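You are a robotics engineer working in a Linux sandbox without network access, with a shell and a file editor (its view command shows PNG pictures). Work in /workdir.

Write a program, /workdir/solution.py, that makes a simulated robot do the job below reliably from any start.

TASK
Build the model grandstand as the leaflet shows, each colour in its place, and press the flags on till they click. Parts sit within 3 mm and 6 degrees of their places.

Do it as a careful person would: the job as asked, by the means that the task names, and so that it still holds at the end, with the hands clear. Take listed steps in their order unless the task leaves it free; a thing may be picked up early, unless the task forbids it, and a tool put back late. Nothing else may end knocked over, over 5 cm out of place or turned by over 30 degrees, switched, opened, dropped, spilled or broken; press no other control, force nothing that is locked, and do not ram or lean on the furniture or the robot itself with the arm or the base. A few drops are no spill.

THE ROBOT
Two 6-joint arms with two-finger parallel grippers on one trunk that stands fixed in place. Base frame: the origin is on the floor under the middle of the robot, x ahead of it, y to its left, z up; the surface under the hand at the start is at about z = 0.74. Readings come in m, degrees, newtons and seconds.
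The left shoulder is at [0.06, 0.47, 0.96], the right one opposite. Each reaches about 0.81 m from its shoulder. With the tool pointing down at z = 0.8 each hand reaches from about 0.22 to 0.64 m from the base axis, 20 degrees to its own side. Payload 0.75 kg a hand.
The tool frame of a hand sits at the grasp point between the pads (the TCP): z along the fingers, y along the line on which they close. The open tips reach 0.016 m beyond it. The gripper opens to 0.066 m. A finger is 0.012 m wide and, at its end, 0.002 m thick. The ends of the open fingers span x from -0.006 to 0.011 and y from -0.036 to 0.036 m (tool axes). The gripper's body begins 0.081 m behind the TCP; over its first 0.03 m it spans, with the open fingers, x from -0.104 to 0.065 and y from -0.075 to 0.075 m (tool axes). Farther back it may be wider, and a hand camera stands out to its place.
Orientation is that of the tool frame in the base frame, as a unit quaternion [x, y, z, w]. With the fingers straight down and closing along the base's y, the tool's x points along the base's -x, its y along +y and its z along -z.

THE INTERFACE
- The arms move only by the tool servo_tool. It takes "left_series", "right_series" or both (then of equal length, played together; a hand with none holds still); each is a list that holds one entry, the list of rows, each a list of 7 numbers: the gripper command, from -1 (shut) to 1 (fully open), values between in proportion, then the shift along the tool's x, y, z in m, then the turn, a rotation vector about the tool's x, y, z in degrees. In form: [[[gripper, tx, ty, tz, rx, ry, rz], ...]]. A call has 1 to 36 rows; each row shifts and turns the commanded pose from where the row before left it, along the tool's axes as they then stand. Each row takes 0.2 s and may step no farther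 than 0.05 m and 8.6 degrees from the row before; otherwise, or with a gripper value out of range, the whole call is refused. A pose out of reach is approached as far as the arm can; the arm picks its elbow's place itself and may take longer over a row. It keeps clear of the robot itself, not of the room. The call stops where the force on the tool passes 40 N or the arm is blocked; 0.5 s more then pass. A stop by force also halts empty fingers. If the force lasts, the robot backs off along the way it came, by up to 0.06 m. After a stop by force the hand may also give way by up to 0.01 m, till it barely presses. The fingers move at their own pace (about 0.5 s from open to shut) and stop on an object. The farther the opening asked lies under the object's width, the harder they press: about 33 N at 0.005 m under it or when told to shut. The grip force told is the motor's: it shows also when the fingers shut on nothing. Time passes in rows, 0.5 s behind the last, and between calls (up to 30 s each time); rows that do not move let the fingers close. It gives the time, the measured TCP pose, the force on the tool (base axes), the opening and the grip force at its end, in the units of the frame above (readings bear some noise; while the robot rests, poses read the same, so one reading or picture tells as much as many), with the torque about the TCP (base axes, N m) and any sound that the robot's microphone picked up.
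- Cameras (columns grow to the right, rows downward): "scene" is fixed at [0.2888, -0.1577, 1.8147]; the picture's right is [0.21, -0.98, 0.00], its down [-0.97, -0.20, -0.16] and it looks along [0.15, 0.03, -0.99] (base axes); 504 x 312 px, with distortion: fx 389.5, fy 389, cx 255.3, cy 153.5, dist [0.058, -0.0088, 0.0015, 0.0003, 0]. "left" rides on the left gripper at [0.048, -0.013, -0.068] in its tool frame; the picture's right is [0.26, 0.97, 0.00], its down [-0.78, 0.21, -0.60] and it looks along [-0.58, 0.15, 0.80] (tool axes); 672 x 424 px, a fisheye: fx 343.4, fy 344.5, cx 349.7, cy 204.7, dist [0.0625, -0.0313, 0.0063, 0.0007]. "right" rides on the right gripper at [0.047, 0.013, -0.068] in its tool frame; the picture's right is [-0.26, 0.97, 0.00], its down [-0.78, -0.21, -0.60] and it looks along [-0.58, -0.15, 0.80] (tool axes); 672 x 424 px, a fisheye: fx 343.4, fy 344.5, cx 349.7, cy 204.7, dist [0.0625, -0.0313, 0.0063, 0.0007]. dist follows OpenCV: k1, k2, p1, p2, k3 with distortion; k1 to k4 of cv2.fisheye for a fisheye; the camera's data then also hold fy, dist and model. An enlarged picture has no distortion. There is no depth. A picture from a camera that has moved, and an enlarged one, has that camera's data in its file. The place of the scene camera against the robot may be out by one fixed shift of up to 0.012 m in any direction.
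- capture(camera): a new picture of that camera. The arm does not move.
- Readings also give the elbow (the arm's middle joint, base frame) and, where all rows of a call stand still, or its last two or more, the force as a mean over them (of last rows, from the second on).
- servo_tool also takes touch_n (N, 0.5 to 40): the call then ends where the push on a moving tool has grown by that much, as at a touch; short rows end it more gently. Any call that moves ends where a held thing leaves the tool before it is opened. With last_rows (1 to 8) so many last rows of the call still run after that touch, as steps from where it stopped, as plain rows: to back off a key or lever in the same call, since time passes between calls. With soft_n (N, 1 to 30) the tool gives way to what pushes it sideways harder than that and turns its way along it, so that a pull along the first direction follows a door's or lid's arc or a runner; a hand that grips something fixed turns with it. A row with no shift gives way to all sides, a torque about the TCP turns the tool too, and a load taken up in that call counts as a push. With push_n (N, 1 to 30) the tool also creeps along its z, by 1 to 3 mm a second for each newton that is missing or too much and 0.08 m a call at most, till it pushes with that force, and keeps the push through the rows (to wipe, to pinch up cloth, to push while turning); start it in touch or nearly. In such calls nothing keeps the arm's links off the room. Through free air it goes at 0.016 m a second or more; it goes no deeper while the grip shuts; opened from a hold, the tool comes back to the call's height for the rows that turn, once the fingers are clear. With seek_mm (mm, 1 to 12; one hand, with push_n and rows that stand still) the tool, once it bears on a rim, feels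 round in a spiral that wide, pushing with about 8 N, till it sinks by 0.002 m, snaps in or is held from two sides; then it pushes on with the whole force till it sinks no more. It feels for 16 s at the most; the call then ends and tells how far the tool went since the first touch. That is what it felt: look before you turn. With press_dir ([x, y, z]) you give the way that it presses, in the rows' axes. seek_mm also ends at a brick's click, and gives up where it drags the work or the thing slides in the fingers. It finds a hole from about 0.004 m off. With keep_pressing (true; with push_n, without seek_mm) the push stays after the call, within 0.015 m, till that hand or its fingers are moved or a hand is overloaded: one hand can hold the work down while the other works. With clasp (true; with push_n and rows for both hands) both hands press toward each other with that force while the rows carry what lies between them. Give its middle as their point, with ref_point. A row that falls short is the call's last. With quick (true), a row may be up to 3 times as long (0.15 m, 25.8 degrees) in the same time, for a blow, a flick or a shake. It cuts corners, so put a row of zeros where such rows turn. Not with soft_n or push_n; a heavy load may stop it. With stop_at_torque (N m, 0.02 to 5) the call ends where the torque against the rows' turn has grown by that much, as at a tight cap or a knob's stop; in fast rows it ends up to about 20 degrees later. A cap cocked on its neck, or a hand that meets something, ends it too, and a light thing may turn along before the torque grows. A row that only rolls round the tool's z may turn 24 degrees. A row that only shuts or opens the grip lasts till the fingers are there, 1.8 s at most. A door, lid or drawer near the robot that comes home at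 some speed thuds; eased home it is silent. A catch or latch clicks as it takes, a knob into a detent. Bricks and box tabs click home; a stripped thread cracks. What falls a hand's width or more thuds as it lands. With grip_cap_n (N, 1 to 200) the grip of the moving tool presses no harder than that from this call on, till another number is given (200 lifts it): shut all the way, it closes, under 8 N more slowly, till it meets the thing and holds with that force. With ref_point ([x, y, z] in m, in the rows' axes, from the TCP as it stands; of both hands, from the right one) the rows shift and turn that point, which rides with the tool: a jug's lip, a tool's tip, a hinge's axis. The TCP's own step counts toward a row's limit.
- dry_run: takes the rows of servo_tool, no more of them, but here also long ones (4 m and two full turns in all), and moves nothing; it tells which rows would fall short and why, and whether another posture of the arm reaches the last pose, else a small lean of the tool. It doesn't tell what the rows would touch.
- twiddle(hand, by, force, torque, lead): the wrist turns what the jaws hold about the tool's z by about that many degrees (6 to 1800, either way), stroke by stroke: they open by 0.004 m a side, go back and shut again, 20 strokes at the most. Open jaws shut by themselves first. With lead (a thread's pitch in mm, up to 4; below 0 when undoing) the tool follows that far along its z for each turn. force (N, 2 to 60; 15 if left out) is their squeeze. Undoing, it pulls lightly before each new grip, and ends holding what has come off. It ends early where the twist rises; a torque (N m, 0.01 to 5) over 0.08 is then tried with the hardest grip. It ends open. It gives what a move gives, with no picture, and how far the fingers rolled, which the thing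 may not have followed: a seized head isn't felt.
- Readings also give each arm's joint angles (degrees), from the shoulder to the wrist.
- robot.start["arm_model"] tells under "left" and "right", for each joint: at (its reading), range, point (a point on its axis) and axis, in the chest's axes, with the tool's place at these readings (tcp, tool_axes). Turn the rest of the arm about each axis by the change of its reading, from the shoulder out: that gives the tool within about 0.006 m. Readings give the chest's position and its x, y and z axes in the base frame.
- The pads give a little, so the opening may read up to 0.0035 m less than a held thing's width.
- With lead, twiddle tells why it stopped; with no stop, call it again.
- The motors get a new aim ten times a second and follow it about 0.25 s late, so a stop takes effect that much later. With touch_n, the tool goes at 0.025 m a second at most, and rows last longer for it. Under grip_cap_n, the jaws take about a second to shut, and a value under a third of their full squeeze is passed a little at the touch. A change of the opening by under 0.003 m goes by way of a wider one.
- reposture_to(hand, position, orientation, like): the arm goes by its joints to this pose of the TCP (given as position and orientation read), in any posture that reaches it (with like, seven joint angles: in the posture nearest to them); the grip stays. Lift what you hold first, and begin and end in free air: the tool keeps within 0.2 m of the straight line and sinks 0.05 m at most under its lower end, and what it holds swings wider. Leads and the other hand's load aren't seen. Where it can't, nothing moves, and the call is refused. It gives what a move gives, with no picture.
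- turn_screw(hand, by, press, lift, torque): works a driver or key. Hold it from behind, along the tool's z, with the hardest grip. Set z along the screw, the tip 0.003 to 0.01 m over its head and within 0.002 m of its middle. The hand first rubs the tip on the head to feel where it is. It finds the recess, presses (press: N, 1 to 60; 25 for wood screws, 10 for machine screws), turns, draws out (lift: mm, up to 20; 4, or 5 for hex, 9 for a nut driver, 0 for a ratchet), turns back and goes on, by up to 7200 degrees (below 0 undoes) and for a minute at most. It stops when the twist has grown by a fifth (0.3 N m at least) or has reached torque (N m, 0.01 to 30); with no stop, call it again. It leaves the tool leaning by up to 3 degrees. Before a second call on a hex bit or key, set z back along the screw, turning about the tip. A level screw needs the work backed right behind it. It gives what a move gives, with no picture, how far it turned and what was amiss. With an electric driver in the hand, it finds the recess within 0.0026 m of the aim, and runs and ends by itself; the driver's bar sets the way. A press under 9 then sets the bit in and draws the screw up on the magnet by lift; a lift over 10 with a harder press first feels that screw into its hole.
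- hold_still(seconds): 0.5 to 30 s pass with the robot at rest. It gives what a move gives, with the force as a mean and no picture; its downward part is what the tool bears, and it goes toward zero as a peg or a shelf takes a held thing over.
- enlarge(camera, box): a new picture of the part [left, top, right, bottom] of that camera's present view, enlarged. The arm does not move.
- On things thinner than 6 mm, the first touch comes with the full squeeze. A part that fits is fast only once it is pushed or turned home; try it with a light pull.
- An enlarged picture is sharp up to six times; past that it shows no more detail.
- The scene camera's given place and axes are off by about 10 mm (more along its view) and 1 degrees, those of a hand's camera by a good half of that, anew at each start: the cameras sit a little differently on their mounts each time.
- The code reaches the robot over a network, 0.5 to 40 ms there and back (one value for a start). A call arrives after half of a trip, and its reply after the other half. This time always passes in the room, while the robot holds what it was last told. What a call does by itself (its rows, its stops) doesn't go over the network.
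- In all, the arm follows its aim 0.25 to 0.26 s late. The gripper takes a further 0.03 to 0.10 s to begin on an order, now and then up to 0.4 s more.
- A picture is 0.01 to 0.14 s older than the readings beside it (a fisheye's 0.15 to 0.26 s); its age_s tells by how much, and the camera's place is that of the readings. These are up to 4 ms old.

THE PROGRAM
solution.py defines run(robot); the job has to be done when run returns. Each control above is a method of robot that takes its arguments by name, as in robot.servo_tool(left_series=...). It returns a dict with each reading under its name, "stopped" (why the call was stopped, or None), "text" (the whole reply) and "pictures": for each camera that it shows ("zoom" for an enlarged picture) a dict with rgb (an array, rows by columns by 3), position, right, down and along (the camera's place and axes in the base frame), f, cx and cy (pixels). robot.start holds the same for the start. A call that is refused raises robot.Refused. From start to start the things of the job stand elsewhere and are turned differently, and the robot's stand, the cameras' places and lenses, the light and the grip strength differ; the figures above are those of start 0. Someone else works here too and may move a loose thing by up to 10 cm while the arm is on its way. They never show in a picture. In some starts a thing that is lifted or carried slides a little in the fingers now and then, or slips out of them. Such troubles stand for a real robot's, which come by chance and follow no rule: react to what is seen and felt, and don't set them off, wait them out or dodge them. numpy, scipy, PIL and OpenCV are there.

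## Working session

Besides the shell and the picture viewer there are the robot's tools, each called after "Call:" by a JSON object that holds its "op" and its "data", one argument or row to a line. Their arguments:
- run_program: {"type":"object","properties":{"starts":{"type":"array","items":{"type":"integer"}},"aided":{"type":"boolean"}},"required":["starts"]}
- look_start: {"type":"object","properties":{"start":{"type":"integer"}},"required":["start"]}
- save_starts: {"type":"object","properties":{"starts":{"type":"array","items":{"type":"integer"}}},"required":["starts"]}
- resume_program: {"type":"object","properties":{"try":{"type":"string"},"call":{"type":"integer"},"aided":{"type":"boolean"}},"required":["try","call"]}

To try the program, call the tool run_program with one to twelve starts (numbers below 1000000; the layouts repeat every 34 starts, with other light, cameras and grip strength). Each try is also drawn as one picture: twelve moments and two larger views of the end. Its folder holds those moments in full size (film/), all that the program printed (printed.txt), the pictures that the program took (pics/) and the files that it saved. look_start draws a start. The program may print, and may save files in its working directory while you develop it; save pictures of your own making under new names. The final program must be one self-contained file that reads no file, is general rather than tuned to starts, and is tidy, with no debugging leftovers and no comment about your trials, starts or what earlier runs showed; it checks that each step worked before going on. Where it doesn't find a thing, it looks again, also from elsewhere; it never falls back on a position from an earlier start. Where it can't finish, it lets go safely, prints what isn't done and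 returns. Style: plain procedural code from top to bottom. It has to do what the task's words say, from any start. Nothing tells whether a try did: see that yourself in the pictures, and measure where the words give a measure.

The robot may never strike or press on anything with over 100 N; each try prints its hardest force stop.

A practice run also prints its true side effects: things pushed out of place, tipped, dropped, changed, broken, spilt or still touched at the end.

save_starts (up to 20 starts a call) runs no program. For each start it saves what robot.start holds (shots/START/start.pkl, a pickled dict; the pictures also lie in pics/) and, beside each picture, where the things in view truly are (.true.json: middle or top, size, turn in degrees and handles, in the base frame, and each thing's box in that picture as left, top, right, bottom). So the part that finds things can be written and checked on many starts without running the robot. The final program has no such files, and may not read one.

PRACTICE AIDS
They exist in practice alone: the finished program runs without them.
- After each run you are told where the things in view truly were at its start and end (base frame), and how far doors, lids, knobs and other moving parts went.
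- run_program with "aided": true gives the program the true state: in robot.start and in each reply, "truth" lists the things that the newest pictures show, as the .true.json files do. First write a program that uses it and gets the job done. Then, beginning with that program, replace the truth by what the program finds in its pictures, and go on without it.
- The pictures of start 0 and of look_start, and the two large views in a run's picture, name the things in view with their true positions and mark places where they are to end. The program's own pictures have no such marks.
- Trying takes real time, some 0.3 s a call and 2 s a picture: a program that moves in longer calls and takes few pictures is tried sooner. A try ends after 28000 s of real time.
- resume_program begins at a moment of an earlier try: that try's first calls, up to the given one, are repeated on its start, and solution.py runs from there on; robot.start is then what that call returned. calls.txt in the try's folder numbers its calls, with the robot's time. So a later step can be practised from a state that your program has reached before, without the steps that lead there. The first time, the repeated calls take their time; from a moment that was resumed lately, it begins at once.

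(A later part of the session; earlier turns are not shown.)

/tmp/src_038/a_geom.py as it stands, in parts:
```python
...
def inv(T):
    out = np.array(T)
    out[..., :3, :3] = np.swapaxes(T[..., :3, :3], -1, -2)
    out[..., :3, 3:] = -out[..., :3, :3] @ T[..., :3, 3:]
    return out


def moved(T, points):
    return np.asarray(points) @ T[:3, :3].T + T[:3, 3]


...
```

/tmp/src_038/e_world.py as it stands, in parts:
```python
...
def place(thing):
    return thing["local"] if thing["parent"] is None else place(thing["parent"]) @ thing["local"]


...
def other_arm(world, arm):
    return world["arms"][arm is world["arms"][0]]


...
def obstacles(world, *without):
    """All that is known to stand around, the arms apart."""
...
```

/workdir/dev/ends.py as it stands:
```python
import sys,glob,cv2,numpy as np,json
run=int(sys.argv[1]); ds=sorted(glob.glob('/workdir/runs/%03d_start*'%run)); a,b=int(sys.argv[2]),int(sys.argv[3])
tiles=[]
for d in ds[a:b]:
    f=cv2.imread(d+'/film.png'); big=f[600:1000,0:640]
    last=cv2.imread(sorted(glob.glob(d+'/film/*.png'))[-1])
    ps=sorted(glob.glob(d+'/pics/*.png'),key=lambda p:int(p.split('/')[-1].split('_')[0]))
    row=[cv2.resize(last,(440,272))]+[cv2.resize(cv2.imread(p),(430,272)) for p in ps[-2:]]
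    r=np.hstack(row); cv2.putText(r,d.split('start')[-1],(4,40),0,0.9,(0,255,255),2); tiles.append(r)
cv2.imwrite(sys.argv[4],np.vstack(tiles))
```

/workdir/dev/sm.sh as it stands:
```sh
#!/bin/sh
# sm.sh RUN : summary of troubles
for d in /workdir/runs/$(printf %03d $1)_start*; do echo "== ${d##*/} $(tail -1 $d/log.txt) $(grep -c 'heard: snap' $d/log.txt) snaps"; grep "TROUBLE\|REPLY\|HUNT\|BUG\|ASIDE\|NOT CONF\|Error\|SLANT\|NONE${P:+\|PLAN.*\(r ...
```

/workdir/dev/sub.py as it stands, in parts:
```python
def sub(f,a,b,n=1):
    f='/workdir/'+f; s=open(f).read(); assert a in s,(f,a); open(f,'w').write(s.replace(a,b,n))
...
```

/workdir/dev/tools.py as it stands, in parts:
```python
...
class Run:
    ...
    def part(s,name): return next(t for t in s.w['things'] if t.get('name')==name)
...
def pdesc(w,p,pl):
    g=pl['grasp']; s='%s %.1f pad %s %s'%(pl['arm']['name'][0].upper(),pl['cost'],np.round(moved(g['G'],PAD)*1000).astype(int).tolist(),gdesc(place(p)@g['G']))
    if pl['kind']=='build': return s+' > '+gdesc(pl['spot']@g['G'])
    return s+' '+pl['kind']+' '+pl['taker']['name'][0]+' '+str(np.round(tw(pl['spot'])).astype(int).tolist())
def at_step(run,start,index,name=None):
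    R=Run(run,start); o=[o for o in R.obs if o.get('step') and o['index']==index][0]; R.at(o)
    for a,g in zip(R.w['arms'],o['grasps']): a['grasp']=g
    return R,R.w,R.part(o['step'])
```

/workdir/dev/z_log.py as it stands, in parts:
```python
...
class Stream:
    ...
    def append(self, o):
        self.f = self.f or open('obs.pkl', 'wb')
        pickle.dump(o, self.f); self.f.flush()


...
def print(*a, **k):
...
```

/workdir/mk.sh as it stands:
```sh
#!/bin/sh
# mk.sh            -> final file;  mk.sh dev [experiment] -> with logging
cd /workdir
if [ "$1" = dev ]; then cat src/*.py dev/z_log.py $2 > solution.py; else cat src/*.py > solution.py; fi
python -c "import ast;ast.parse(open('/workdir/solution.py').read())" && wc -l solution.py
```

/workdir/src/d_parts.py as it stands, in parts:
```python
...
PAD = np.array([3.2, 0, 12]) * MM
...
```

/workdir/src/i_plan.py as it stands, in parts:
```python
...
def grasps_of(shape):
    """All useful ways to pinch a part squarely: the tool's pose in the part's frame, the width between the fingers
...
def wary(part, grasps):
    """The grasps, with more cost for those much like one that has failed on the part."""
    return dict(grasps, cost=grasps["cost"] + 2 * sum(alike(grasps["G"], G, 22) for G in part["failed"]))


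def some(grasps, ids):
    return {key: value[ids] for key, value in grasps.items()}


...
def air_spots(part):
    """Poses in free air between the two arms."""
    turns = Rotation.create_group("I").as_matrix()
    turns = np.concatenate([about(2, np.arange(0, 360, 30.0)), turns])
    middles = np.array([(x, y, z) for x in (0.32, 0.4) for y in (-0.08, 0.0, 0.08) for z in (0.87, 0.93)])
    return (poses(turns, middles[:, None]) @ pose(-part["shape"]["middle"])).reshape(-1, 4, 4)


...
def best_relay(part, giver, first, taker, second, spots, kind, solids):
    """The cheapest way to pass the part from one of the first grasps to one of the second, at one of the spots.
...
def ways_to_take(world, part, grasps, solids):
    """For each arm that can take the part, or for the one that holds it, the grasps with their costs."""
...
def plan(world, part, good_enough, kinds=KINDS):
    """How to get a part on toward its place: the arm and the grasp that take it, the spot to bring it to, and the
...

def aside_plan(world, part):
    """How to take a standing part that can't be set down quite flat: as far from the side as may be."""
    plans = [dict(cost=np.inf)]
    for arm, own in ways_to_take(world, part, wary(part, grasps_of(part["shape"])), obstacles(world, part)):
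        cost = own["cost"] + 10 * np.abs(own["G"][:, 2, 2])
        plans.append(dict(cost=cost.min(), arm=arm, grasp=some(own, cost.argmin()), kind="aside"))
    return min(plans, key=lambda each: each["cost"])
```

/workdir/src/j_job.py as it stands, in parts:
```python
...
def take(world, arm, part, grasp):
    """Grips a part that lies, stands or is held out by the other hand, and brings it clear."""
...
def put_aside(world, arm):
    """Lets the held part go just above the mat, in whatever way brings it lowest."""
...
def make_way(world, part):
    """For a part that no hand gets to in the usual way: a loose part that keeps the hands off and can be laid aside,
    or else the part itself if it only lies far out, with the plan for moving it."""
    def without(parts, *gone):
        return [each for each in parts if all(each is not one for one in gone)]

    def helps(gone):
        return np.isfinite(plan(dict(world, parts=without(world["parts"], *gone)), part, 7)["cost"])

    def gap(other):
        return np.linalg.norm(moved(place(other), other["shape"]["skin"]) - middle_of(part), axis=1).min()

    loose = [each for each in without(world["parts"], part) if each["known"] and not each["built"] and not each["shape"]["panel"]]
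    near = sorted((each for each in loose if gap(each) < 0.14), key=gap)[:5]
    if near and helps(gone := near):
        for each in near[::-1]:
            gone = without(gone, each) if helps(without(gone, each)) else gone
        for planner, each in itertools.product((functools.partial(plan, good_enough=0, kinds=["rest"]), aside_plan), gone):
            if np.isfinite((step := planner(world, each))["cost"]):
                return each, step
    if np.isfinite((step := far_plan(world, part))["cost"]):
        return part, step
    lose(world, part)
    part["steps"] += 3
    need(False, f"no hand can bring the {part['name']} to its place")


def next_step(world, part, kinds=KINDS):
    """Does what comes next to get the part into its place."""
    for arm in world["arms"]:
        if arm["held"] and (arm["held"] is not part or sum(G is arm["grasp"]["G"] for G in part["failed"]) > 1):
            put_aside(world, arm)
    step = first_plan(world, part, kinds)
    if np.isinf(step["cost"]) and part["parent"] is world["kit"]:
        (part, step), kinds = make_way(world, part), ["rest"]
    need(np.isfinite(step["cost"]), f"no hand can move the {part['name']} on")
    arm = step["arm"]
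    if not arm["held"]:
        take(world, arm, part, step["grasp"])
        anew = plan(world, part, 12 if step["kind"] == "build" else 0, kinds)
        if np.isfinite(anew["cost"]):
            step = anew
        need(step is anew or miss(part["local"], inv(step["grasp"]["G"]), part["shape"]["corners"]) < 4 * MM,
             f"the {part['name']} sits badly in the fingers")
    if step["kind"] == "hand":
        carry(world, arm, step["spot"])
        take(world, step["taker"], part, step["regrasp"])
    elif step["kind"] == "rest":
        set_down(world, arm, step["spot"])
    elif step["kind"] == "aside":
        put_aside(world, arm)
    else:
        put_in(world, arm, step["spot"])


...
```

```bash
cd /workdir && python - <<'EOF'
exec(open('/workdir/dev/sub.py').read())
sub('src/j_job.py','''    elif step["kind"] == "aside":
        put_aside(world, arm)
''','')
sub('src/j_job.py','''        take(world, step["taker"], part, step["regrasp"])
''','''        take(world, step["taker"], part, step["regrasp"])
        if "hand" not in kinds:
            next_step(world, part, kinds)
''')
sub('src/j_job.py','''        for planner, each in itertools.product((functools.partial(plan, good_enough=0, kinds=["rest"]), aside_plan), gone):
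            if np.isfinite((step := planner(world, each))["cost"]):
                return each, step
''','''        for passed_on, each in itertools.product((False, True), gone):
            step = crosswise_plan(world, each) if passed_on else plan(world, each, 0, ["rest"])
            if np.isfinite(step["cost"]):
                return each, step
''')
s=open('src/i_plan.py').read(); s=s[:s.index('\n\ndef aside_plan')]
s+='''

def crosswise_plan(world, part):
    """How to pass a standing part that its taker can't lay down to the other hand, which holds it crosswise."""
    grasps, solids, plans = wary(part, grasps_of(part["shape"])), obstacles(world, part), [dict(cost=np.inf)]
    crosswise = some(grasps, np.abs(grasps["G"][:, 2, 2]) < 0.3)
    for arm, own in ways_to_take(world, part, grasps, solids):
        plans.append(best_relay(part, arm, own, other_arm(world, arm), crosswise, air_spots(part), "hand", solids))
    return min(plans, key=lambda each: each["cost"])
'''
open('src/i_plan.py','w').write(s)
EOF
tail -25 src/i_plan.py
cat > /tmp/t6.py <<'EOF'
exec(open('/workdir/dev/env.py').read())
R,w,p=at_step(34,82,351); p['known']=True
q,pl=make_way(w,p); print(q['name'],pl['kind']); q['local']=inv(place(w['kit']))@pl['spot']
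q,pl=make_way(w,p); print(q['name'],pdesc(w,q,pl),moved(pl['regrasp']['G'],PAD)*1000)
arm=pl['taker']; arm['held']=q; arm['grasp']=pl['regrasp']; arm['width']=0.009; q['parent']=arm['hand']; q['local']=inv(pl['regrasp']['G'])
pl=plan(w,q,7,['rest']); print(pdesc(w,q,pl) if 'grasp' in pl else None)
arm['held']=None; q['parent']=w['kit']; q['local']=inv(place(w['kit']))@pl['spot']
pl=plan(w,p,7); print(pdesc(w,p,pl))
EOF
python /tmp/t6.py
```

```text
    if best()["cost"] > (20 if part["shape"]["stands"] else 30) and not socketed:
        handy = np.where((grasps["G"][:, 2, 2] < -0.6) | (not part["shape"]["stands"]), 12 + grasps["cost"], np.inf)
        plans += relays(world, part, takes, [handy] * 2, later)
    return best()


def far_plan(world, part):
    """How to fetch a part from the very end of the arms' reach, with any pinch and the joints nearer to their limits."""
    shape, solids, plans = part["shape"], obstacles(world, part), []
    spots = free_spots(world, part, solids)
    for grasps in [grasps_of(shape), slanted_grasps(shape)] + ([pole_grasps(shape)] if part["clicks"] else []):
        for arm in world["arms"]:
            stretched = dict(arm, limits=arm["limits"] + (-2.5, 2.5))
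            cost = wary(part, grasps)["cost"] + costs_at(stretched, place(part), grasps, lift_of(part), solids)
            plans.append(best_relay(part, arm, dict(grasps, cost=cost), arm, grasps_of(shape), spots, "rest", solids))
    return min(plans, key=lambda each: each["cost"])


def crosswise_plan(world, part):
    """How to pass a standing part that its taker can't lay down to the other hand, which holds it crosswise."""
    grasps, solids, plans = wary(part, grasps_of(part["shape"])), obstacles(world, part), [dict(cost=np.inf)]
    crosswise = some(grasps, np.abs(grasps["G"][:, 2, 2]) < 0.3)
    for arm, own in ways_to_take(world, part, grasps, solids):
        plans.append(best_relay(part, arm, own, other_arm(world, arm), crosswise, air_spots(part), "hand", solids))
    return min(plans, key=lambda each: each["cost"])
front left post rest
front right post R 4.5 pad [0, 0, 98] tilt 15 az 0 hand l [350, 99, 881, 0, -38, 61] [ 0.    0.   57.33]
L 8.6 pad [0, 0, 57] tilt 59 az -105 rest r [418, 9, 751, 24, -88, 24]
R 9.4 pad [0, 0, 18] tilt 29 az 57 rest r [367, -289, 746, 0, 0, 121]
```

```bash
cd /workdir && ./mk.sh dev && cp -r src /tmp/src_041
```

```text
2763 solution.py
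```

Call:
{"op": "run_program", "data": {
  "starts": [184,185,183,218,219,182,186,191,192,194,202,203]
}}

```text
start 184: the program ran to its end; ended at 1470 s after 866 calls; force stops 0; side effects: none; picture: runs/041_start184/film.png
truly, at the start (base frame, m): stepped frame middle [0.595, -0.205, 0.78], turned -90.0 degrees; stepped frame middle [0.595, -0.257, 0.78], turned -90.0 degrees; stepped frame middle [0.595, -0.309, 0.78], turned -90.0 degrees; seat row middle [0.417, 0.222, 0.755], turned -87.0 degrees; spectator figure middle [0.307, -0.239, 0.754], turned -69.0 degrees; seat row middle [0.362, 0.255, 0.755], turned -90.0 degrees; spectator figure middle [0.342, -0.519, 0.754], turned 115.0 degrees; seat row middle [0.47, 0.255, 0.755], turned -90.0 degrees; spectator figure middle [0.665, -0.406, 0.757], turned 124.0 degrees; wall panel middle [0.5, -0.315, 0.796], turned -90.0 degrees; advert board middle [0.438, -0.38, 0.762], turned -90.0 degrees; advert board middle [0.438, -0.245, 0.762], turned -90.0 degrees; roof post middle [0.565, -0.37, 0.806], turned -90.0 degrees; roof post middle [0.565, -0.422, 0.806], turned -90.0 degrees; roof post middle [0.62, -0.37, 0.806], turned -90.0 degrees; roof post middle [0.62, -0.422, 0.806], turned -90.0 degrees
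truly, at the end (base frame, m): stepped frame middle [0.52, -0.103, 0.786], turned -90.0 degrees; stepped frame middle [0.519, -0.023, 0.786], turned -90.0 degrees; stepped frame middle [0.518, 0.057, 0.786], turned -90.0 degrees; seat row middle [0.493, -0.023, 0.789], turned -89.0 degrees; spectator figure middle [0.491, -0.063, 0.803], turned -90.0 degrees; seat row middle [0.519, -0.023, 0.806], turned -90.0 degrees; spectator figure middle [0.516, 0.017, 0.82], turned -88.0 degrees; seat row middle [0.545, -0.024, 0.823], turned -90.0 degrees; spectator figure middle [0.542, -0.044, 0.837], turned -90.0 degrees; wall panel middle [0.572, -0.023, 0.802], turned -89.0 degrees; advert board middle [0.465, 0.027, 0.768], turned -89.0 degrees; advert board middle [0.466, -0.075, 0.768], turned -90.0 degrees; roof post middle [0.573, -0.136, 0.812], turned 90.0 degrees; roof post middle [0.465, 0.089, 0.812], turned 91.0 degrees; roof post middle [0.467, -0.137, 0.812], turned -180.0 degrees; grandstand roof middle [0.519, -0.023, 0.877], turned -89.0 degrees

start 185: the program ran to its end; ended at 1281 s after 769 calls; force stops 0; side effects: none; picture: runs/041_start185/film.png
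truly, at the start (base frame, m): stepped frame middle [0.545, -0.205, 0.78], turned -90.0 degrees; stepped frame middle [0.545, -0.257, 0.78], turned -90.0 degrees; stepped frame middle [0.545, -0.309, 0.78], turned -90.0 degrees; seat row middle [0.366, 0.255, 0.755], turned -90.0 degrees; spectator figure middle [0.287, -0.512, 0.754], turned -164.0 degrees; seat row middle [0.293, 0.085, 0.755], turned -90.0 degrees; spectator figure middle [0.256, -0.087, 0.754], turned 51.0 degrees; seat row middle [0.438, 0.237, 0.755], turned 89.0 degrees; spectator figure middle [0.482, -0.347, 0.76], turned 79.0 degrees; wall panel middle [0.45, -0.315, 0.796], turned -90.0 degrees; advert board middle [0.388, -0.38, 0.762], turned -90.0 degrees; advert board middle [0.388, -0.245, 0.762], turned -90.0 degrees; roof post middle [0.515, -0.37, 0.806], turned -90.0 degrees; roof post middle [0.515, -0.422, 0.806], turned -90.0 degrees; roof post middle [0.57, -0.37, 0.806], turned -90.0 degrees; roof post middle [0.57, -0.422, 0.806], turned -90.0 degrees
truly, at the end (base frame, m): stepped frame middle [0.47, 0.057, 0.786], turned -90.0 degrees; stepped frame middle [0.47, -0.023, 0.786], turned -90.0 degrees; stepped frame middle [0.471, -0.103, 0.786], turned -90.0 degrees; seat row middle [0.445, -0.023, 0.789], turned -90.0 degrees; spectator figure middle [0.442, -0.063, 0.803], turned -90.0 degrees; seat row middle [0.471, -0.023, 0.806], turned -90.0 degrees; spectator figure middle [0.468, 0.017, 0.82], turned -90.0 degrees; seat row middle [0.497, -0.022, 0.823], turned -90.0 degrees; spectator figure middle [0.494, -0.042, 0.837], turned -90.0 degrees; wall panel middle [0.521, -0.023, 0.802], turned -90.0 degrees; advert board middle [0.417, 0.028, 0.768], turned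 -90.0 degrees; advert board middle [0.417, -0.074, 0.768], turned -90.0 degrees; roof post middle [0.523, 0.09, 0.812], turned -90.0 degrees; roof post middle [0.523, -0.136, 0.812], turned 0.0 degrees; roof post middle [0.417, 0.09, 0.812], turned 90.0 degrees; roof post middle [0.417, -0.136, 0.812], turned -90.0 degrees
the blue row has shifted in the fingers

start 183: the program ran to its end; ended at 1607 s after 926 calls; force stops 0; side effects: none; picture: runs/041_start183/film.png
truly, at the start (base frame, m): stepped frame middle [0.595, -0.255, 0.78], turned -90.0 degrees; stepped frame middle [0.595, -0.307, 0.78], turned -90.0 degrees; stepped frame middle [0.595, -0.359, 0.78], turned -90.0 degrees; seat row middle [0.416, 0.205, 0.755], turned -90.0 degrees; spectator figure middle [0.333, -0.337, 0.76], turned 33.0 degrees; seat row middle [0.347, -0.055, 0.755], turned -89.0 degrees; spectator figure middle [0.403, -0.191, 0.76], turned -72.0 degrees; seat row middle [0.47, 0.205, 0.755], turned -90.0 degrees; spectator figure middle [0.676, -0.404, 0.747], turned 116.0 degrees; wall panel middle [0.5, -0.365, 0.796], turned -90.0 degrees; advert board middle [0.438, -0.43, 0.762], turned -90.0 degrees; advert board middle [0.438, -0.295, 0.762], turned -90.0 degrees; roof post middle [0.565, -0.42, 0.806], turned -90.0 degrees; roof post middle [0.565, -0.472, 0.806], turned -90.0 degrees; roof post middle [0.62, -0.42, 0.806], turned -90.0 degrees; roof post middle [0.62, -0.472, 0.806], turned -90.0 degrees
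truly, at the end (base frame, m): stepped frame middle [0.52, 0.005, 0.786], turned -90.0 degrees; stepped frame middle [0.52, -0.075, 0.786], turned -90.0 degrees; stepped frame middle [0.52, -0.155, 0.786], turned -90.0 degrees; seat row middle [0.495, -0.075, 0.789], turned -90.0 degrees; seat row middle [0.521, -0.076, 0.806], turned -90.0 degrees; seat row middle [0.547, -0.075, 0.823], turned -90.0 degrees; spectator figure middle [0.544, -0.095, 0.837], turned -91.0 degrees; wall panel middle [0.573, -0.075, 0.802], turned -90.0 degrees; advert board middle [0.467, -0.024, 0.768], turned -90.0 degrees; advert board middle [0.467, -0.126, 0.768], turned -90.0 degrees; roof post middle [0.573, 0.038, 0.812], turned 91.0 degrees; roof post middle [0.573, -0.188, 0.812], turned 90.0 degrees; roof post middle [0.467, 0.038, 0.812], turned 91.0 degrees; roof post middle [0.467, -0.188, 0.812], turned 90.0 degrees; grandstand roof middle [0.52, -0.075, 0.877], turned -90.0 degrees; chequered flag middle [0.52, -0.166, 0.895], turned -90.0 degrees
the white row is no longer where it was

start 218: the program ran to its end; ended at 1417 s after 851 calls; force stops 0; side effects: none; picture: runs/041_start218/film.png
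truly, at the start (base frame, m): stepped frame middle [0.595, -0.205, 0.78], turned -90.0 degrees; stepped frame middle [0.595, -0.257, 0.78], turned -90.0 degrees; stepped frame middle [0.595, -0.309, 0.78], turned -90.0 degrees; seat row middle [0.417, 0.222, 0.755], turned -87.0 degrees; spectator figure middle [0.307, -0.239, 0.754], turned -69.0 degrees; seat row middle [0.362, 0.255, 0.755], turned -90.0 degrees; spectator figure middle [0.342, -0.519, 0.754], turned 115.0 degrees; seat row middle [0.47, 0.255, 0.755], turned -90.0 degrees; spectator figure middle [0.665, -0.406, 0.757], turned 124.0 degrees; wall panel middle [0.5, -0.315, 0.796], turned -90.0 degrees; advert board middle [0.438, -0.38, 0.762], turned -90.0 degrees; advert board middle [0.438, -0.245, 0.762], turned -90.0 degrees; roof post middle [0.565, -0.37, 0.806], turned -90.0 degrees; roof post middle [0.565, -0.422, 0.806], turned -90.0 degrees; roof post middle [0.62, -0.37, 0.806], turned -90.0 degrees; roof post middle [0.62, -0.422, 0.806], turned -90.0 degrees
truly, at the end (base frame, m): stepped frame middle [0.52, -0.104, 0.786], turned -90.0 degrees; stepped frame middle [0.519, -0.024, 0.786], turned -90.0 degrees; stepped frame middle [0.519, 0.056, 0.786], turned -90.0 degrees; seat row middle [0.494, -0.024, 0.789], turned -90.0 degrees; spectator figure middle [0.491, -0.064, 0.803], turned -90.0 degrees; seat row middle [0.52, -0.024, 0.806], turned -90.0 degrees; spectator figure middle [0.516, 0.017, 0.82], turned -89.0 degrees; seat row middle [0.546, -0.024, 0.823], turned -90.0 degrees; spectator figure middle [0.543, -0.043, 0.837], turned -89.0 degrees; wall panel middle [0.572, -0.024, 0.802], turned -90.0 degrees; advert board middle [0.466, 0.027, 0.768],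 turned -90.0 degrees; advert board middle [0.466, -0.075, 0.768], turned -90.0 degrees; roof post middle [0.571, 0.089, 0.812], turned -89.0 degrees; roof post middle [0.573, -0.137, 0.812], turned 90.0 degrees; roof post middle [0.466, 0.088, 0.812], turned -89.0 degrees; roof post middle [0.467, -0.138, 0.812], turned -180.0 degrees

start 219: the program ran to its end; ended at 1368 s after 810 calls; force stops 1, the hardest at 41 N; side effects: none; picture: runs/041_start219/film.png
truly, at the start (base frame, m): stepped frame middle [0.545, -0.205, 0.78], turned -90.0 degrees; stepped frame middle [0.545, -0.257, 0.78], turned -90.0 degrees; stepped frame middle [0.545, -0.309, 0.78], turned -90.0 degrees; seat row middle [0.366, 0.255, 0.755], turned -90.0 degrees; spectator figure middle [0.287, -0.512, 0.754], turned -164.0 degrees; seat row middle [0.293, 0.085, 0.755], turned -90.0 degrees; spectator figure middle [0.256, -0.087, 0.754], turned 51.0 degrees; seat row middle [0.438, 0.237, 0.755], turned 89.0 degrees; spectator figure middle [0.482, -0.347, 0.76], turned 79.0 degrees; wall panel middle [0.45, -0.315, 0.796], turned -90.0 degrees; advert board middle [0.388, -0.38, 0.762], turned -90.0 degrees; advert board middle [0.388, -0.245, 0.762], turned -90.0 degrees; roof post middle [0.515, -0.37, 0.806], turned -90.0 degrees; roof post middle [0.515, -0.422, 0.806], turned -90.0 degrees; roof post middle [0.57, -0.37, 0.806], turned -90.0 degrees; roof post middle [0.57, -0.422, 0.806], turned -90.0 degrees
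truly, at the end (base frame, m): stepped frame middle [0.469, 0.057, 0.786], turned -90.0 degrees; stepped frame middle [0.47, -0.023, 0.786], turned -90.0 degrees; stepped frame middle [0.47, -0.103, 0.786], turned -90.0 degrees; seat row middle [0.444, -0.023, 0.789], turned -90.0 degrees; spectator figure middle [0.442, -0.063, 0.803], turned -90.0 degrees; seat row middle [0.47, -0.023, 0.806], turned -90.0 degrees; seat row middle [0.496, -0.023, 0.823], turned -89.0 degrees; wall panel middle [0.52, -0.023, 0.802], turned -90.0 degrees; advert board middle [0.416, 0.028, 0.768], turned -90.0 degrees; advert board middle [0.417, -0.074, 0.768], turned -90.0 degrees; roof post middle [0.522, 0.09, 0.812], turned -89.0 degrees; roof post middle [0.523, -0.136, 0.812], turned 1.0 degrees; roof post middle [0.416, 0.09, 0.812], turned 91.0 degrees; roof post middle [0.417, -0.137, 0.812], turned -89.0 degrees; grandstand roof middle [0.47, -0.023, 0.877], turned 90.0 degrees; chequered flag middle [0.47, -0.114, 0.895], turned -90.0 degrees
the blue row is no longer where it was
the fingers don't get to the left flag
the right arm was stopped: stopped in row 3 (right hand): the force on the tool passed its

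start 182: the program ran to its end; ended at 1178 s after 727 calls; force stops 0; side effects: none; picture: runs/041_start182/film.png
truly, at the start (base frame, m): stepped frame middle [0.545, -0.255, 0.78], turned -90.0 degrees; stepped frame middle [0.545, -0.307, 0.78], turned -90.0 degrees; stepped frame middle [0.545, -0.359, 0.78], turned -90.0 degrees; seat row middle [0.364, 0.278, 0.755], turned 95.0 degrees; spectator figure middle [0.419, -0.545, 0.754], turned 92.0 degrees; seat row middle [0.312, 0.205, 0.755], turned -90.0 degrees; spectator figure middle [0.349, -0.029, 0.76], turned -7.0 degrees; seat row middle [0.422, 0.239, 0.755], turned -86.0 degrees; spectator figure middle [0.276, -0.171, 0.76], turned -50.0 degrees; wall panel middle [0.45, -0.365, 0.796], turned -90.0 degrees; advert board middle [0.388, -0.43, 0.762], turned -90.0 degrees; advert board middle [0.388, -0.295, 0.762], turned -90.0 degrees; roof post middle [0.515, -0.42, 0.806], turned -90.0 degrees; roof post middle [0.515, -0.472, 0.806], turned -90.0 degrees; roof post middle [0.57, -0.42, 0.806], turned -90.0 degrees; roof post middle [0.57, -0.472, 0.806], turned -90.0 degrees
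truly, at the end (base frame, m): stepped frame middle [0.471, 0.005, 0.786], turned -90.0 degrees; stepped frame middle [0.471, -0.075, 0.786], turned -90.0 degrees; stepped frame middle [0.471, -0.155, 0.786], turned -90.0 degrees; seat row middle [0.445, -0.075, 0.789], turned -90.0 degrees; spectator figure middle [0.442, -0.115, 0.803], turned -90.0 degrees; seat row middle [0.471, -0.074, 0.806], turned -90.0 degrees; spectator figure middle [0.468, -0.034, 0.82], turned -90.0 degrees; seat row middle [0.497, -0.075, 0.823], turned -90.0 degrees; spectator figure middle [0.494, -0.095, 0.837], turned -90.0 degrees; wall panel middle [0.521, -0.075, 0.802], turned -90.0 degrees; advert board middle [0.418, -0.024, 0.768], turned -90.0 degrees; advert board middle [0.417, -0.126, 0.768], turned -90.0 degrees; roof post middle [0.523, 0.038, 0.812], turned 90.0 degrees; roof post middle [0.523, -0.188, 0.812], turned -1.0 degrees; roof post middle [0.417, 0.038, 0.812], turned 90.0 degrees; roof post middle [0.418, -0.188, 0.812], turned 180.0 degrees

start 186: the program ran to its end; ended at 1437 s after 872 calls; force stops 0; side effects: none; picture: runs/041_start186/film.png
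truly, at the start (base frame, m): stepped frame middle [0.545, -0.205, 0.78], turned -90.0 degrees; stepped frame middle [0.545, -0.257, 0.78], turned -90.0 degrees; stepped frame middle [0.545, -0.309, 0.78], turned -90.0 degrees; seat row middle [0.331, 0.04, 0.755], turned -87.0 degrees; spectator figure middle [0.634, -0.246, 0.754], turned -153.0 degrees; seat row middle [0.312, 0.3, 0.755], turned -76.0 degrees; spectator figure middle [0.489, -0.543, 0.754], turned -164.0 degrees; seat row middle [0.42, 0.255, 0.755], turned -90.0 degrees; spectator figure middle [0.286, -0.316, 0.76], turned -111.0 degrees; wall panel middle [0.45, -0.315, 0.796], turned -90.0 degrees; advert board middle [0.388, -0.38, 0.762], turned -90.0 degrees; advert board middle [0.388, -0.245, 0.762], turned -90.0 degrees; roof post middle [0.515, -0.37, 0.806], turned -90.0 degrees; roof post middle [0.515, -0.422, 0.806], turned -90.0 degrees; roof post middle [0.57, -0.37, 0.806], turned -90.0 degrees; roof post middle [0.57, -0.422, 0.806], turned -90.0 degrees
truly, at the end (base frame, m): stepped frame middle [0.47, 0.054, 0.786], turned -90.0 degrees; stepped frame middle [0.47, -0.026, 0.786], turned -90.0 degrees; stepped frame middle [0.47, -0.106, 0.786], turned -90.0 degrees; seat row middle [0.444, -0.026, 0.789], turned -90.0 degrees; spectator figure middle [0.442, -0.066, 0.803], turned -90.0 degrees; seat row middle [0.47, -0.026, 0.806], turned -90.0 degrees; spectator figure middle [0.468, 0.014, 0.82], turned -90.0 degrees; seat row middle [0.496, -0.026, 0.823], turned -90.0 degrees; wall panel middle [0.525, -0.026, 0.802], turned -90.0 degrees; advert board middle [0.417, 0.025, 0.768], turned -90.0 degrees; advert board middle [0.417, -0.077, 0.768], turned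 -90.0 degrees; roof post middle [0.523, 0.087, 0.812], turned 90.0 degrees; roof post middle [0.523, -0.138, 0.812], turned 0.0 degrees; roof post middle [0.417, 0.087, 0.812], turned 90.0 degrees; roof post middle [0.417, -0.139, 0.812], turned -180.0 degrees; grandstand roof middle [0.47, -0.026, 0.877], turned -90.0 degrees

start 191: the program ran to its end; ended at 1242 s after 791 calls; force stops 0; side effects: none; picture: runs/041_start191/film.png
truly, at the start (base frame, m): stepped frame middle [0.545, -0.205, 0.78], turned -90.0 degrees; stepped frame middle [0.545, -0.257, 0.78], turned -90.0 degrees; stepped frame middle [0.545, -0.309, 0.78], turned -90.0 degrees; seat row middle [0.365, 0.172, 0.755], turned -91.0 degrees; spectator figure middle [0.431, -0.174, 0.76], turned 86.0 degrees; seat row middle [0.29, 0.224, 0.755], turned -89.0 degrees; spectator figure middle [0.578, -0.039, 0.76], turned -51.0 degrees; seat row middle [0.42, 0.255, 0.755], turned -90.0 degrees; spectator figure middle [0.293, -0.054, 0.76], turned 66.0 degrees; wall panel middle [0.45, -0.315, 0.796], turned -90.0 degrees; advert board middle [0.388, -0.38, 0.762], turned -90.0 degrees; advert board middle [0.388, -0.245, 0.762], turned -90.0 degrees; roof post middle [0.515, -0.37, 0.806], turned -90.0 degrees; roof post middle [0.515, -0.422, 0.806], turned -90.0 degrees; roof post middle [0.57, -0.37, 0.806], turned -90.0 degrees; roof post middle [0.57, -0.422, 0.806], turned -90.0 degrees
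truly, at the end (base frame, m): stepped frame middle [0.47, 0.056, 0.786], turned -90.0 degrees; stepped frame middle [0.47, -0.024, 0.786], turned -90.0 degrees; stepped frame middle [0.47, -0.104, 0.786], turned -90.0 degrees; seat row middle [0.445, -0.024, 0.789], turned -90.0 degrees; spectator figure middle [0.442, -0.064, 0.803], turned -90.0 degrees; seat row middle [0.47, -0.025, 0.806], turned -90.0 degrees; spectator figure middle [0.468, 0.015, 0.82], turned -90.0 degrees; seat row middle [0.497, -0.025, 0.823], turned -90.0 degrees; spectator figure middle [0.494, -0.045, 0.837], turned -90.0 degrees; wall panel middle [0.523, -0.025, 0.802], turned -90.0 degrees; advert board middle [0.417, 0.027, 0.768], turned -90.0 degrees; advert board middle [0.417, -0.075, 0.768], turned -90.0 degrees; roof post middle [0.523, 0.089, 0.812], turned -179.0 degrees; roof post middle [0.523, -0.137, 0.812], turned 0.0 degrees; roof post middle [0.417, 0.088, 0.812], turned 90.0 degrees; roof post middle [0.417, -0.138, 0.812], turned -90.0 degrees
the white row is no longer where it was
the right flag stands turned

start 192: the program ran to its end; ended at 1332 s after 806 calls; force stops 0; side effects: none; picture: runs/041_start192/film.png
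truly, at the start (base frame, m): stepped frame middle [0.545, -0.205, 0.78], turned -90.0 degrees; stepped frame middle [0.545, -0.257, 0.78], turned -90.0 degrees; stepped frame middle [0.545, -0.309, 0.78], turned -90.0 degrees; seat row middle [0.366, 0.255, 0.755], turned -90.0 degrees; spectator figure middle [0.328, -0.024, 0.76], turned 129.0 degrees; seat row middle [0.282, 0.346, 0.755], turned 92.0 degrees; spectator figure middle [0.256, -0.321, 0.747], turned -137.0 degrees; seat row middle [0.42, 0.255, 0.755], turned -90.0 degrees; spectator figure middle [0.593, -0.121, 0.76], turned 94.0 degrees; wall panel middle [0.45, -0.315, 0.796], turned -90.0 degrees; advert board middle [0.388, -0.38, 0.762], turned -90.0 degrees; advert board middle [0.388, -0.245, 0.762], turned -90.0 degrees; roof post middle [0.515, -0.37, 0.806], turned -90.0 degrees; roof post middle [0.515, -0.422, 0.806], turned -90.0 degrees; roof post middle [0.57, -0.37, 0.806], turned -90.0 degrees; roof post middle [0.57, -0.422, 0.806], turned -90.0 degrees
truly, at the end (base frame, m): stepped frame middle [0.47, 0.055, 0.786], turned -90.0 degrees; stepped frame middle [0.47, -0.025, 0.786], turned -90.0 degrees; stepped frame middle [0.47, -0.105, 0.786], turned -90.0 degrees; seat row middle [0.445, -0.025, 0.789], turned -90.0 degrees; spectator figure middle [0.442, -0.065, 0.803], turned -90.0 degrees; seat row middle [0.47, -0.024, 0.806], turned -90.0 degrees; spectator figure middle [0.467, 0.016, 0.82], turned -90.0 degrees; seat row middle [0.496, -0.024, 0.823], turned -90.0 degrees; spectator figure middle [0.493, -0.044, 0.837], turned -90.0 degrees; wall panel middle [0.523, -0.025, 0.802], turned -90.0 degrees; advert board middle [0.417, 0.026, 0.768], turned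 -90.0 degrees; advert board middle [0.417, -0.075, 0.768], turned -90.0 degrees; roof post middle [0.523, 0.088, 0.812], turned 180.0 degrees; roof post middle [0.523, -0.138, 0.812], turned 0.0 degrees; roof post middle [0.417, 0.088, 0.812], turned 90.0 degrees; roof post middle [0.417, -0.138, 0.812], turned 180.0 degrees

start 194: the program ran to its end; ended at 1475 s after 910 calls; force stops 0; side effects: none; picture: runs/041_start194/film.png
truly, at the start (base frame, m): stepped frame middle [0.645, -0.205, 0.78], turned -90.0 degrees; stepped frame middle [0.645, -0.257, 0.78], turned -90.0 degrees; stepped frame middle [0.645, -0.309, 0.78], turned -90.0 degrees; seat row middle [0.464, 0.279, 0.755], turned -90.0 degrees; spectator figure middle [0.505, -0.561, 0.754], turned -78.0 degrees; seat row middle [0.412, 0.255, 0.755], turned -90.0 degrees; spectator figure middle [0.419, -0.291, 0.76], turned 39.0 degrees; seat row middle [0.52, 0.255, 0.755], turned -90.0 degrees; spectator figure middle [0.356, -0.033, 0.754], turned -148.0 degrees; wall panel middle [0.55, -0.315, 0.796], turned -90.0 degrees; advert board middle [0.488, -0.38, 0.762], turned -90.0 degrees; advert board middle [0.488, -0.245, 0.762], turned -90.0 degrees; roof post middle [0.615, -0.37, 0.806], turned -90.0 degrees; roof post middle [0.615, -0.422, 0.806], turned -90.0 degrees; roof post middle [0.67, -0.37, 0.806], turned -90.0 degrees; roof post middle [0.67, -0.422, 0.806], turned -90.0 degrees
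truly, at the end (base frame, m): stepped frame middle [0.536, -0.029, 0.786], turned -91.0 degrees; stepped frame middle [0.538, 0.051, 0.786], turned -91.0 degrees; stepped frame middle [0.535, -0.109, 0.786], turned -91.0 degrees; seat row middle [0.511, -0.028, 0.789], turned -91.0 degrees; spectator figure middle [0.507, -0.068, 0.803], turned -91.0 degrees; seat row middle [0.536, -0.029, 0.806], turned -91.0 degrees; spectator figure middle [0.534, 0.011, 0.82], turned -91.0 degrees; seat row middle [0.562, -0.029, 0.823], turned -91.0 degrees; spectator figure middle [0.559, -0.048, 0.837], turned -91.0 degrees; wall panel middle [0.591, -0.029, 0.802], turned -91.0 degrees; advert board middle [0.484, 0.024, 0.768], turned -91.0 degrees; advert board middle [0.482, -0.078, 0.768], turned -91.0 degrees; roof post middle [0.591, 0.084, 0.812], turned -91.0 degrees; roof post middle [0.587, -0.143, 0.812], turned -1.0 degrees; roof post middle [0.485, 0.085, 0.812], turned -1.0 degrees; roof post middle [0.481, -0.141, 0.812], turned -91.0 degrees

start 202: the program ran to its end; ended at 2510 s after 1220 calls; force stops 0; side effects: none; picture: runs/041_start202/film.png
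truly, at the start (base frame, m): stepped frame middle [0.545, -0.205, 0.78], turned -90.0 degrees; stepped frame middle [0.545, -0.257, 0.78], turned -90.0 degrees; stepped frame middle [0.545, -0.309, 0.78], turned -90.0 degrees; seat row middle [0.366, 0.255, 0.755], turned -90.0 degrees; spectator figure middle [0.471, -0.194, 0.76], turned 117.0 degrees; seat row middle [0.312, 0.255, 0.755], turned -90.0 degrees; spectator figure middle [0.365, 0.024, 0.76], turned -144.0 degrees; seat row middle [0.42, 0.255, 0.755], turned -90.0 degrees; spectator figure middle [0.332, -0.445, 0.76], turned -161.0 degrees; wall panel middle [0.45, -0.315, 0.796], turned -90.0 degrees; advert board middle [0.388, -0.38, 0.762], turned -90.0 degrees; advert board middle [0.388, -0.245, 0.762], turned -90.0 degrees; roof post middle [0.515, -0.37, 0.806], turned -90.0 degrees; roof post middle [0.515, -0.422, 0.806], turned -90.0 degrees; roof post middle [0.57, -0.37, 0.806], turned -90.0 degrees; roof post middle [0.57, -0.422, 0.806], turned -90.0 degrees
truly, at the end (base frame, m): stepped frame middle [0.469, 0.056, 0.786], turned -90.0 degrees; stepped frame middle [0.469, -0.023, 0.786], turned -90.0 degrees; seat row middle [0.443, -0.023, 0.789], turned -90.0 degrees; spectator figure middle [0.441, -0.063, 0.803], turned -90.0 degrees; seat row middle [0.469, -0.024, 0.806], turned -90.0 degrees; spectator figure middle [0.467, 0.016, 0.82], turned -90.0 degrees; seat row middle [0.495, -0.023, 0.823], turned -90.0 degrees; wall panel middle [0.521, -0.024, 0.802], turned -90.0 degrees; advert board middle [0.416, 0.028, 0.768], turned -90.0 degrees; advert board middle [0.415, -0.074, 0.768], turned -90.0 degrees; roof post middle [0.522, 0.089, 0.812], turned -180.0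 degrees; roof post middle [0.521, -0.137, 0.812], turned 0.0 degrees; roof post middle [0.416, 0.09, 0.812], turned 90.0 degrees; roof post middle [0.415, -0.136, 0.812], turned -90.0 degrees; grandstand roof middle [0.469, -0.023, 0.877], turned -90.0 degrees; chequered flag middle [0.745, -0.413, 0.767], turned -43.0 degrees
the right flag is not to be seen
the right flag is no longer where it was
not done: the right flag is not in its place

start 203: the program ran to its end; ended at 1302 s after 802 calls; force stops 0; side effects: none; picture: runs/041_start203/film.png
truly, at the start (base frame, m): stepped frame middle [0.545, -0.205, 0.78], turned -90.0 degrees; stepped frame middle [0.545, -0.257, 0.78], turned -90.0 degrees; stepped frame middle [0.545, -0.309, 0.78], turned -90.0 degrees; seat row middle [0.366, 0.255, 0.755], turned -90.0 degrees; spectator figure middle [0.288, -0.409, 0.76], turned 146.0 degrees; seat row middle [0.292, 0.119, 0.755], turned 94.0 degrees; spectator figure middle [0.316, -0.014, 0.76], turned 93.0 degrees; seat row middle [0.42, 0.255, 0.755], turned -90.0 degrees; spectator figure middle [0.463, -0.477, 0.747], turned 84.0 degrees; wall panel middle [0.45, -0.315, 0.796], turned -90.0 degrees; advert board middle [0.388, -0.38, 0.762], turned -90.0 degrees; advert board middle [0.388, -0.245, 0.762], turned -90.0 degrees; roof post middle [0.515, -0.37, 0.806], turned -90.0 degrees; roof post middle [0.515, -0.422, 0.806], turned -90.0 degrees; roof post middle [0.57, -0.37, 0.806], turned -90.0 degrees; roof post middle [0.57, -0.422, 0.806], turned -90.0 degrees
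truly, at the end (base frame, m): stepped frame middle [0.469, 0.056, 0.786], turned -90.0 degrees; stepped frame middle [0.469, -0.024, 0.786], turned -90.0 degrees; stepped frame middle [0.469, -0.104, 0.786], turned -90.0 degrees; seat row middle [0.444, -0.024, 0.789], turned -90.0 degrees; spectator figure middle [0.441, -0.063, 0.803], turned -90.0 degrees; seat row middle [0.469, -0.024, 0.806], turned -90.0 degrees; spectator figure middle [0.466, 0.016, 0.82], turned -91.0 degrees; seat row middle [0.496, -0.024, 0.823], turned -90.0 degrees; spectator figure middle [0.493, -0.044, 0.837], turned -90.0 degrees; wall panel middle [0.525, -0.024, 0.802], turned -90.0 degrees; advert board middle [0.416, 0.027, 0.768], turned -90.0 degrees; advert board middle [0.416, -0.075, 0.768], turned -90.0 degrees; roof post middle [0.522, 0.089, 0.812], turned -180.0 degrees; roof post middle [0.522, -0.137, 0.812], turned 0.0 degrees; roof post middle [0.416, 0.088, 0.812], turned 90.0 degrees; roof post middle [0.416, -0.137, 0.812], turned -90.0 degrees
```

```bash
cd /workdir && N=16 W=150 dev/sm.sh 41 | grep -v "PLAN.*NONE"; grep -E "pin .*flag|HUNT|hunting|CLOTH|TROUBLE|STEP .*flag|PLAN .*flag" runs/041_start202/log.txt | cut -c1-140 | head -50; python dev/ends.py 41 10 12 /tmp/e1.png
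```

```text
== 041_start182  727 1178.2 cpu 150 mem 357 2 snaps
== 041_start183  926 1607.1 cpu 237 mem 422 2 snaps
 246 404.4 TROUBLE the white row is no longer where it was
 254 418.4 HUNT white row True [-116.56 22.36 -18.03 -0.11 0.59 1.67]
== 041_start184  866 1470.5 cpu 228 mem 418 2 snaps
== 041_start185  769 1280.7 cpu 167 mem 417 2 snaps
 264 419.3 TROUBLE the blue row has shifted in the fingers
 356 561.0 PLAN orange figure right 15.4 pad [-0.1 -0.95 20.33] w 17.0 tilt 28 az -131 rest [353. 29. 746. 0. 0. 30.] SLANT
 356 561.0 PLAN orange figure right 15.4 pad [-0.1 -0.95 20.33] w 17.0 tilt 28 az -131 rest [353. 29. 746. 0. 0. 30.] SLANT
 389 648.8 PLAN orange figure right 0.8 pad [-0.87 -0.33 22.6] w 17.0 tilt 27 az -130 build SLANT
== 041_start186  872 1437.3 cpu 184 mem 723 2 snaps
== 041_start191  791 1242.0 cpu 151 mem 357 2 snaps
 234 368.5 TROUBLE the white row is no longer where it was
 242 380.9 HUNT white row True [-111.43 190.82 -17.96 0. 1.1 -0.03]
 755 1174.6 TROUBLE the right flag stands turned
== 041_start192  806 1332.3 cpu 171 mem 722 2 snaps
 323 507.6 PLAN green figure right 14.8 pad [-3.84 3. 14.67] w 22.3 tilt 1 az -172 hand [313. 70. 922. 0. 76. 123.] SLANT
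 337 536.3 PLAN green figure right 18.9 pad [0.47 1.76 15.84] w 22.3 tilt 0 az -3 rest [304. -69. 753. 88. 23. 23.] SLANT
== 041_start194  910 1474.5 cpu 168 mem 357 2 snaps
== 041_start202 1220 2510.4 cpu 657 mem 358 1 snaps
 772 1246.9 HUNT right flag False 
 784 1277.6 HUNT right flag False 
 854 1465.2 TROUBLE the right flag is not to be seen
 929 1683.9 TROUBLE the right flag is not to be seen
1061 2057.8 HUNT right flag True [246.05 -142.37 142.06 -67.08 -65.11 -52.83]
1067 2080.7 TROUBLE the right flag is no longer where it was
1125 2229.2 HUNT right flag True [247.34 -136.68 142.53 -66.64 -67.03 -53.96]
1130 2247.3 TROUBLE the right flag is no longer where it was
== 041_start203  802 1301.9 cpu 162 mem 359 2 snaps
== 041_start218  851 1417.4 cpu 194 mem 418 2 snaps
 368 570.3 PLAN orange figure right 13.3 pad [2.5 0.01 16.6] w 16.9 tilt 35 az 72 rest [366. -235. 746. -0. 0. 121.] SLANT
 404 663.5 PLAN orange figure right 13.3 pad [2.5 0.01 16.6] w 16.9 tilt 35 az 72 rest [366. -235. 747. -0. 0. 121.] SLANT
 418 694.3 PLAN orange figure right 5.6 pad [1.92 -0.17 14.12] w 16.9 tilt 37 az 75 rest [367. -235. 747. -0. 0. 121.] SLANT
== 041_start219  810 1367.5 cpu 220 mem 420 2 snaps
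 249 393.1 TROUBLE the blue row is no longer where it was
 263 423.8 HUNT blue row True [-30.03 262.14 -17.72 -15.65 0.24 178.14]
 357 575.4 PLAN orange figure right 15.6 pad [-0.1 -0.95 20.33] w 17.0 tilt 28 az -131 rest [308. -136. 746. -0. 0. -180.] SLANT
 357 575.4 PLAN orange figure right 15.6 pad [-0.1 -0.95 20.33] w 17.0 tilt 28 az -131 rest [308. -136. 746. -0. 0. -180.] SLANT
 389 666.8 PLAN orange figure right 0.8 pad [-0.92 -0.35 22.15] w 17.0 tilt 28 az -133 build SLANT
 714 1185.9 TROUBLE the fingers don't get to the left flag
 729 1211.8 REPLY right stopped in row 3 (right hand): the force on the tool passed its limit at 41 N (the readings are from after the stop); the comm
 729 1211.8 TROUBLE the right arm was stopped: stopped in row 3 (right hand): the force on the tool passed its limit at 41 N (the readings are from af
  32   60.7 pin 32 left flag False [-185.  382.   -8.] 
  33   60.7 pin 33 right flag False [-185.  382.   -8.] 
  42   68.6 pin 42 left flag False [-174.  301.  -13.] 
  43   68.6 pin 43 left flag False [ 106. -186.  -13.] 
  44   68.6 pin 44 right flag False [-174.  301.  -13.] 
  45   68.6 pin 45 right flag False [ 106. -186.  -13.] 
  48   76.2 pin 48 left flag True [  -7. -544.  -19.] [ -10.65 -525.11  -24.35   -0.08   -0.02  -69.3 ]
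  61  111.1 pin 61 right flag False [-139.  398.  -13.] 
  62  111.1 pin 62 right flag False [-29. 398. -13.] 
  63  111.1 pin 63 right flag False [-67. 398. -13.] 
  64  111.1 pin 64 right flag False [-173.  395.  -13.] 
  71  129.6 pin 71 right flag False [-70. 408. -13.] 
  72  129.6 pin 72 right flag False [-185.  396.  -13.] 
  79  146.7 pin 79 right flag False [-174.  278.  -13.] 
  82  152.4 pin 82 right flag False [ 86. 403. -13.] 
  83  152.4 pin 83 right flag False [ 43. 404. -13.] 
 725 1154.0 STEP left flag
 725 1154.0 PLAN left flag right 5.4 pad [-2.  0. 10.] w 13.0 tilt 45 az -69 build  
 738 1177.0 PLAN left flag right 2.5 pad [-1.81 -0.04 10.7 ] w 13.0 tilt 44 az -68 build  
 758 1208.8 STEP right flag
 760 1221.1 hunting right flag [288.49 357.92 755.67]
 772 1246.9 HUNT right flag False 
 772 1246.9 hunting right flag [298.74 277.   750.77]
 784 1277.6 HUNT right flag False 
 784 1277.6 hunting right flag [ 577.16 -210.76  750.75]
 797 1317.5 HUNT right flag False 
 816 1367.7 pin 816 right flag False [ 34. 399. -13.] 
 817 1367.7 pin 817 right flag False [ 94. 401. -13.] 
 822 1382.4 pin 822 right flag False [106. 356. -13.] 
 830 1402.4 hunting right flag [443.77 373.25 750.7 ]
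 842 1430.8 HUNT right flag False 
 842 1430.8 hunting right flag [559.31 378.38 750.69]
 854 1465.2 HUNT right flag False 
 854 1465.2 TROUBLE the right flag is not to be seen
 854 1465.2 STEP right flag
 863 1492.8 pin 863 right flag False [-182.  -35.  -13.] 
 874 1521.3 pin 874 right flag False [ 97. 399. -13.] 
 877 1526.5 pin 877 right flag False [ 91. 400. -13.] 
 878 1526.5 pin 878 right flag False [ 33. 400. -13.] 
 883 1543.2 pin 883 right flag False [-39. 409.  -4.] 
 884 1543.2 pin 884 right flag False [ 139. -185.  -13.] 
 892 1568.6 hunting right flag [290.23 -58.84 750.66]
 905 1607.9 HUNT right flag False 
 905 1607.9 hunting right flag [570.55 373.77 750.69]
 917 1648.7 HUNT right flag False 
 917 1648.7 hunting right flag [506.04 375.01 750.64]
 929 1683.9 HUNT right flag False 
 929 1683.9 TROUBLE the right flag is not to be seen
 929 1683.9 STEP right flag
 931 1703.5 hunting right flag [434.78 384.9  760.13]
```

```bash
cd /workdir && grep -n -B22 -A4 "force on the tool passed" runs/041_start219/log.txt | grep -v " fit " | cut -c1-170 | head -40; grep -E "TROUBLE|PLAN (left flag|roof)" runs/041_start219/log.txt | cut -c1-150; sed -n '/^def survey/,$p' src/h_find.py
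```

```text
1850- 716 1190.1 PLAN left flag right 8.4 pad [ 0. -2. 10.] w 13.0 tilt 29 az 134 rest [ 310.   71.  746.   -0.    0. -180.] 
1851- 716 1190.1    fingers r 21.0 -> 21.4
1852- 717 1199.9    drive r 33 free miss [-1.84  0.35 -3.47] 0.77 F [1.3 0.4 4.1] w 21.4
1861- 721 1202.1    drive r 1 free miss [1.12 0.   0.89] 0.57 F [ 2.3  0.6 -7.4] w 21.4
1862- 722 1205.0    drive r 10 free miss [-0.19 -0.22  1.56] 0.62 F [ 1.  -5.7 22.4] w 20.1
1867- 724 1206.3    drive r 1 free miss [ 0.45 -0.13  2.3 ] 0.69 F [-9.5 -8.7 29.5] w 19.4
1868- 725 1207.4    drive r 1 free miss [ 0.37 -0.23  2.31] 0.61 F [ 2.4 -7.6 32.6] w 19.7
1869- 726 1208.5    drive r 1 free miss [ 0.37 -0.23  2.31] 0.61 F [-4.9 -8.2 33.7] w 19.7
1870- 727 1209.7    drive r 1 free miss [ 0.37 -0.13  2.31] 0.61 F [-4.8 -7.8 33.2] w 19.7
1871- 728 1210.8    drive r 1 free miss [ 0.35 -0.12  2.31] 0.60 F [-5.  -8.7 33. ] w 19.7
1872: 729 1211.8 REPLY right stopped in row 3 (right hand): the force on the tool passed its limit at 41 N (the readings are from after the stop); the commanded pose is n
1873: 729 1211.8 TROUBLE the right arm was stopped: stopped in row 3 (right hand): the force on the tool passed its limit at 41 N (the readings are from after the stop); 
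1874- 730 1213.4    drive r 1 CONTACT miss [1.3  1.45 0.1 ] 0.59 F [ 1.1 -3.4  8.2] w 20.1
1875- 731 1216.3    drive r 10 free miss [ 2.28  0.71 -0.57] 1.29 F [-0.5  0.8 -7.9] w 20.7
1876- 731 1216.3 STEP left flag
1877- 731 1216.3 PLAN left flag right 9.7 pad [ 0.  -3.5 10. ] w 13.0 tilt 0 az -123 rest [311. -18. 746.   0.   0.   0.] 
 249  393.1 TROUBLE the blue row is no longer where it was
 666 1094.3 PLAN roof left 1.1 pad [ 0.  0. 18.] w 16.0 tilt 29 az 8 build  
 676 1115.7 PLAN roof left 0.5 pad [-0.01  0.29 18.18] w 16.0 tilt 29 az 8 build  
 697 1155.0 PLAN left flag right 8.0 pad [ 0.  -2.   8.5] w 13.0 tilt 14 az 134 rest [302. -23. 746.   0.   0.  60.] 
 714 1185.9 TROUBLE the fingers don't get to the left flag
 716 1190.1 PLAN left flag right 8.4 pad [ 0. -2. 10.] w 13.0 tilt 29 az 134 rest [ 310.   71.  746.   -0.    0. -180.] 
 729 1211.8 TROUBLE the right arm was stopped: stopped in row 3 (right hand): the force on the tool passed its limit at 41 N (the readings are from af
 731 1216.3 PLAN left flag right 9.7 pad [ 0.  -3.5 10. ] w 13.0 tilt 0 az -123 rest [311. -18. 746.   0.   0.   0.] 
 731 1216.3 PLAN left flag right 4.4 pad [-2.  0. 10.] w 13.0 tilt 45 az -49 build  
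 744 1236.6 PLAN left flag right 2.5 pad [-0.47  0.03  9.47] w 13.0 tilt 45 az -48 build  
def survey(world, wanted):
    """Looks over the table, from ever new sides, till the wanted parts and all other loose ones are found."""
    patches = (("right", (-210, -70), (-230, 60)), ("left", (-210, 130), (140, 420)), ("right", (-210, -30), (-540, -200)),
               ("right", (0, 190), (-520, -160)), ("left", (-210, 130), (-120, 140)))
    sights = [[] for _ in patches]
    for distance in (0.36, 0.3, 0.25):
        for (name, xs, ys), before in zip(patches, sights):
            missing = [part for part in world["parts"] if not part["known"]]
            if not any(part is each for part in missing for each in wanted):
                return
            arm = world["arms"][name == "right"]
            points = moved(place(world["kit"]), np.array(list(itertools.product(np.linspace(*xs, 5), np.linspace(*ys, 7), [MAT + 15]))) * MM)
            if go_and_see(world, arm, points, distance, (75, 88, 60, 48), [], before):
                before.append(unit(points.mean(0) - place(arm["camera"])[:3, 3]))
                spot_parts(world, arm, missing)
```

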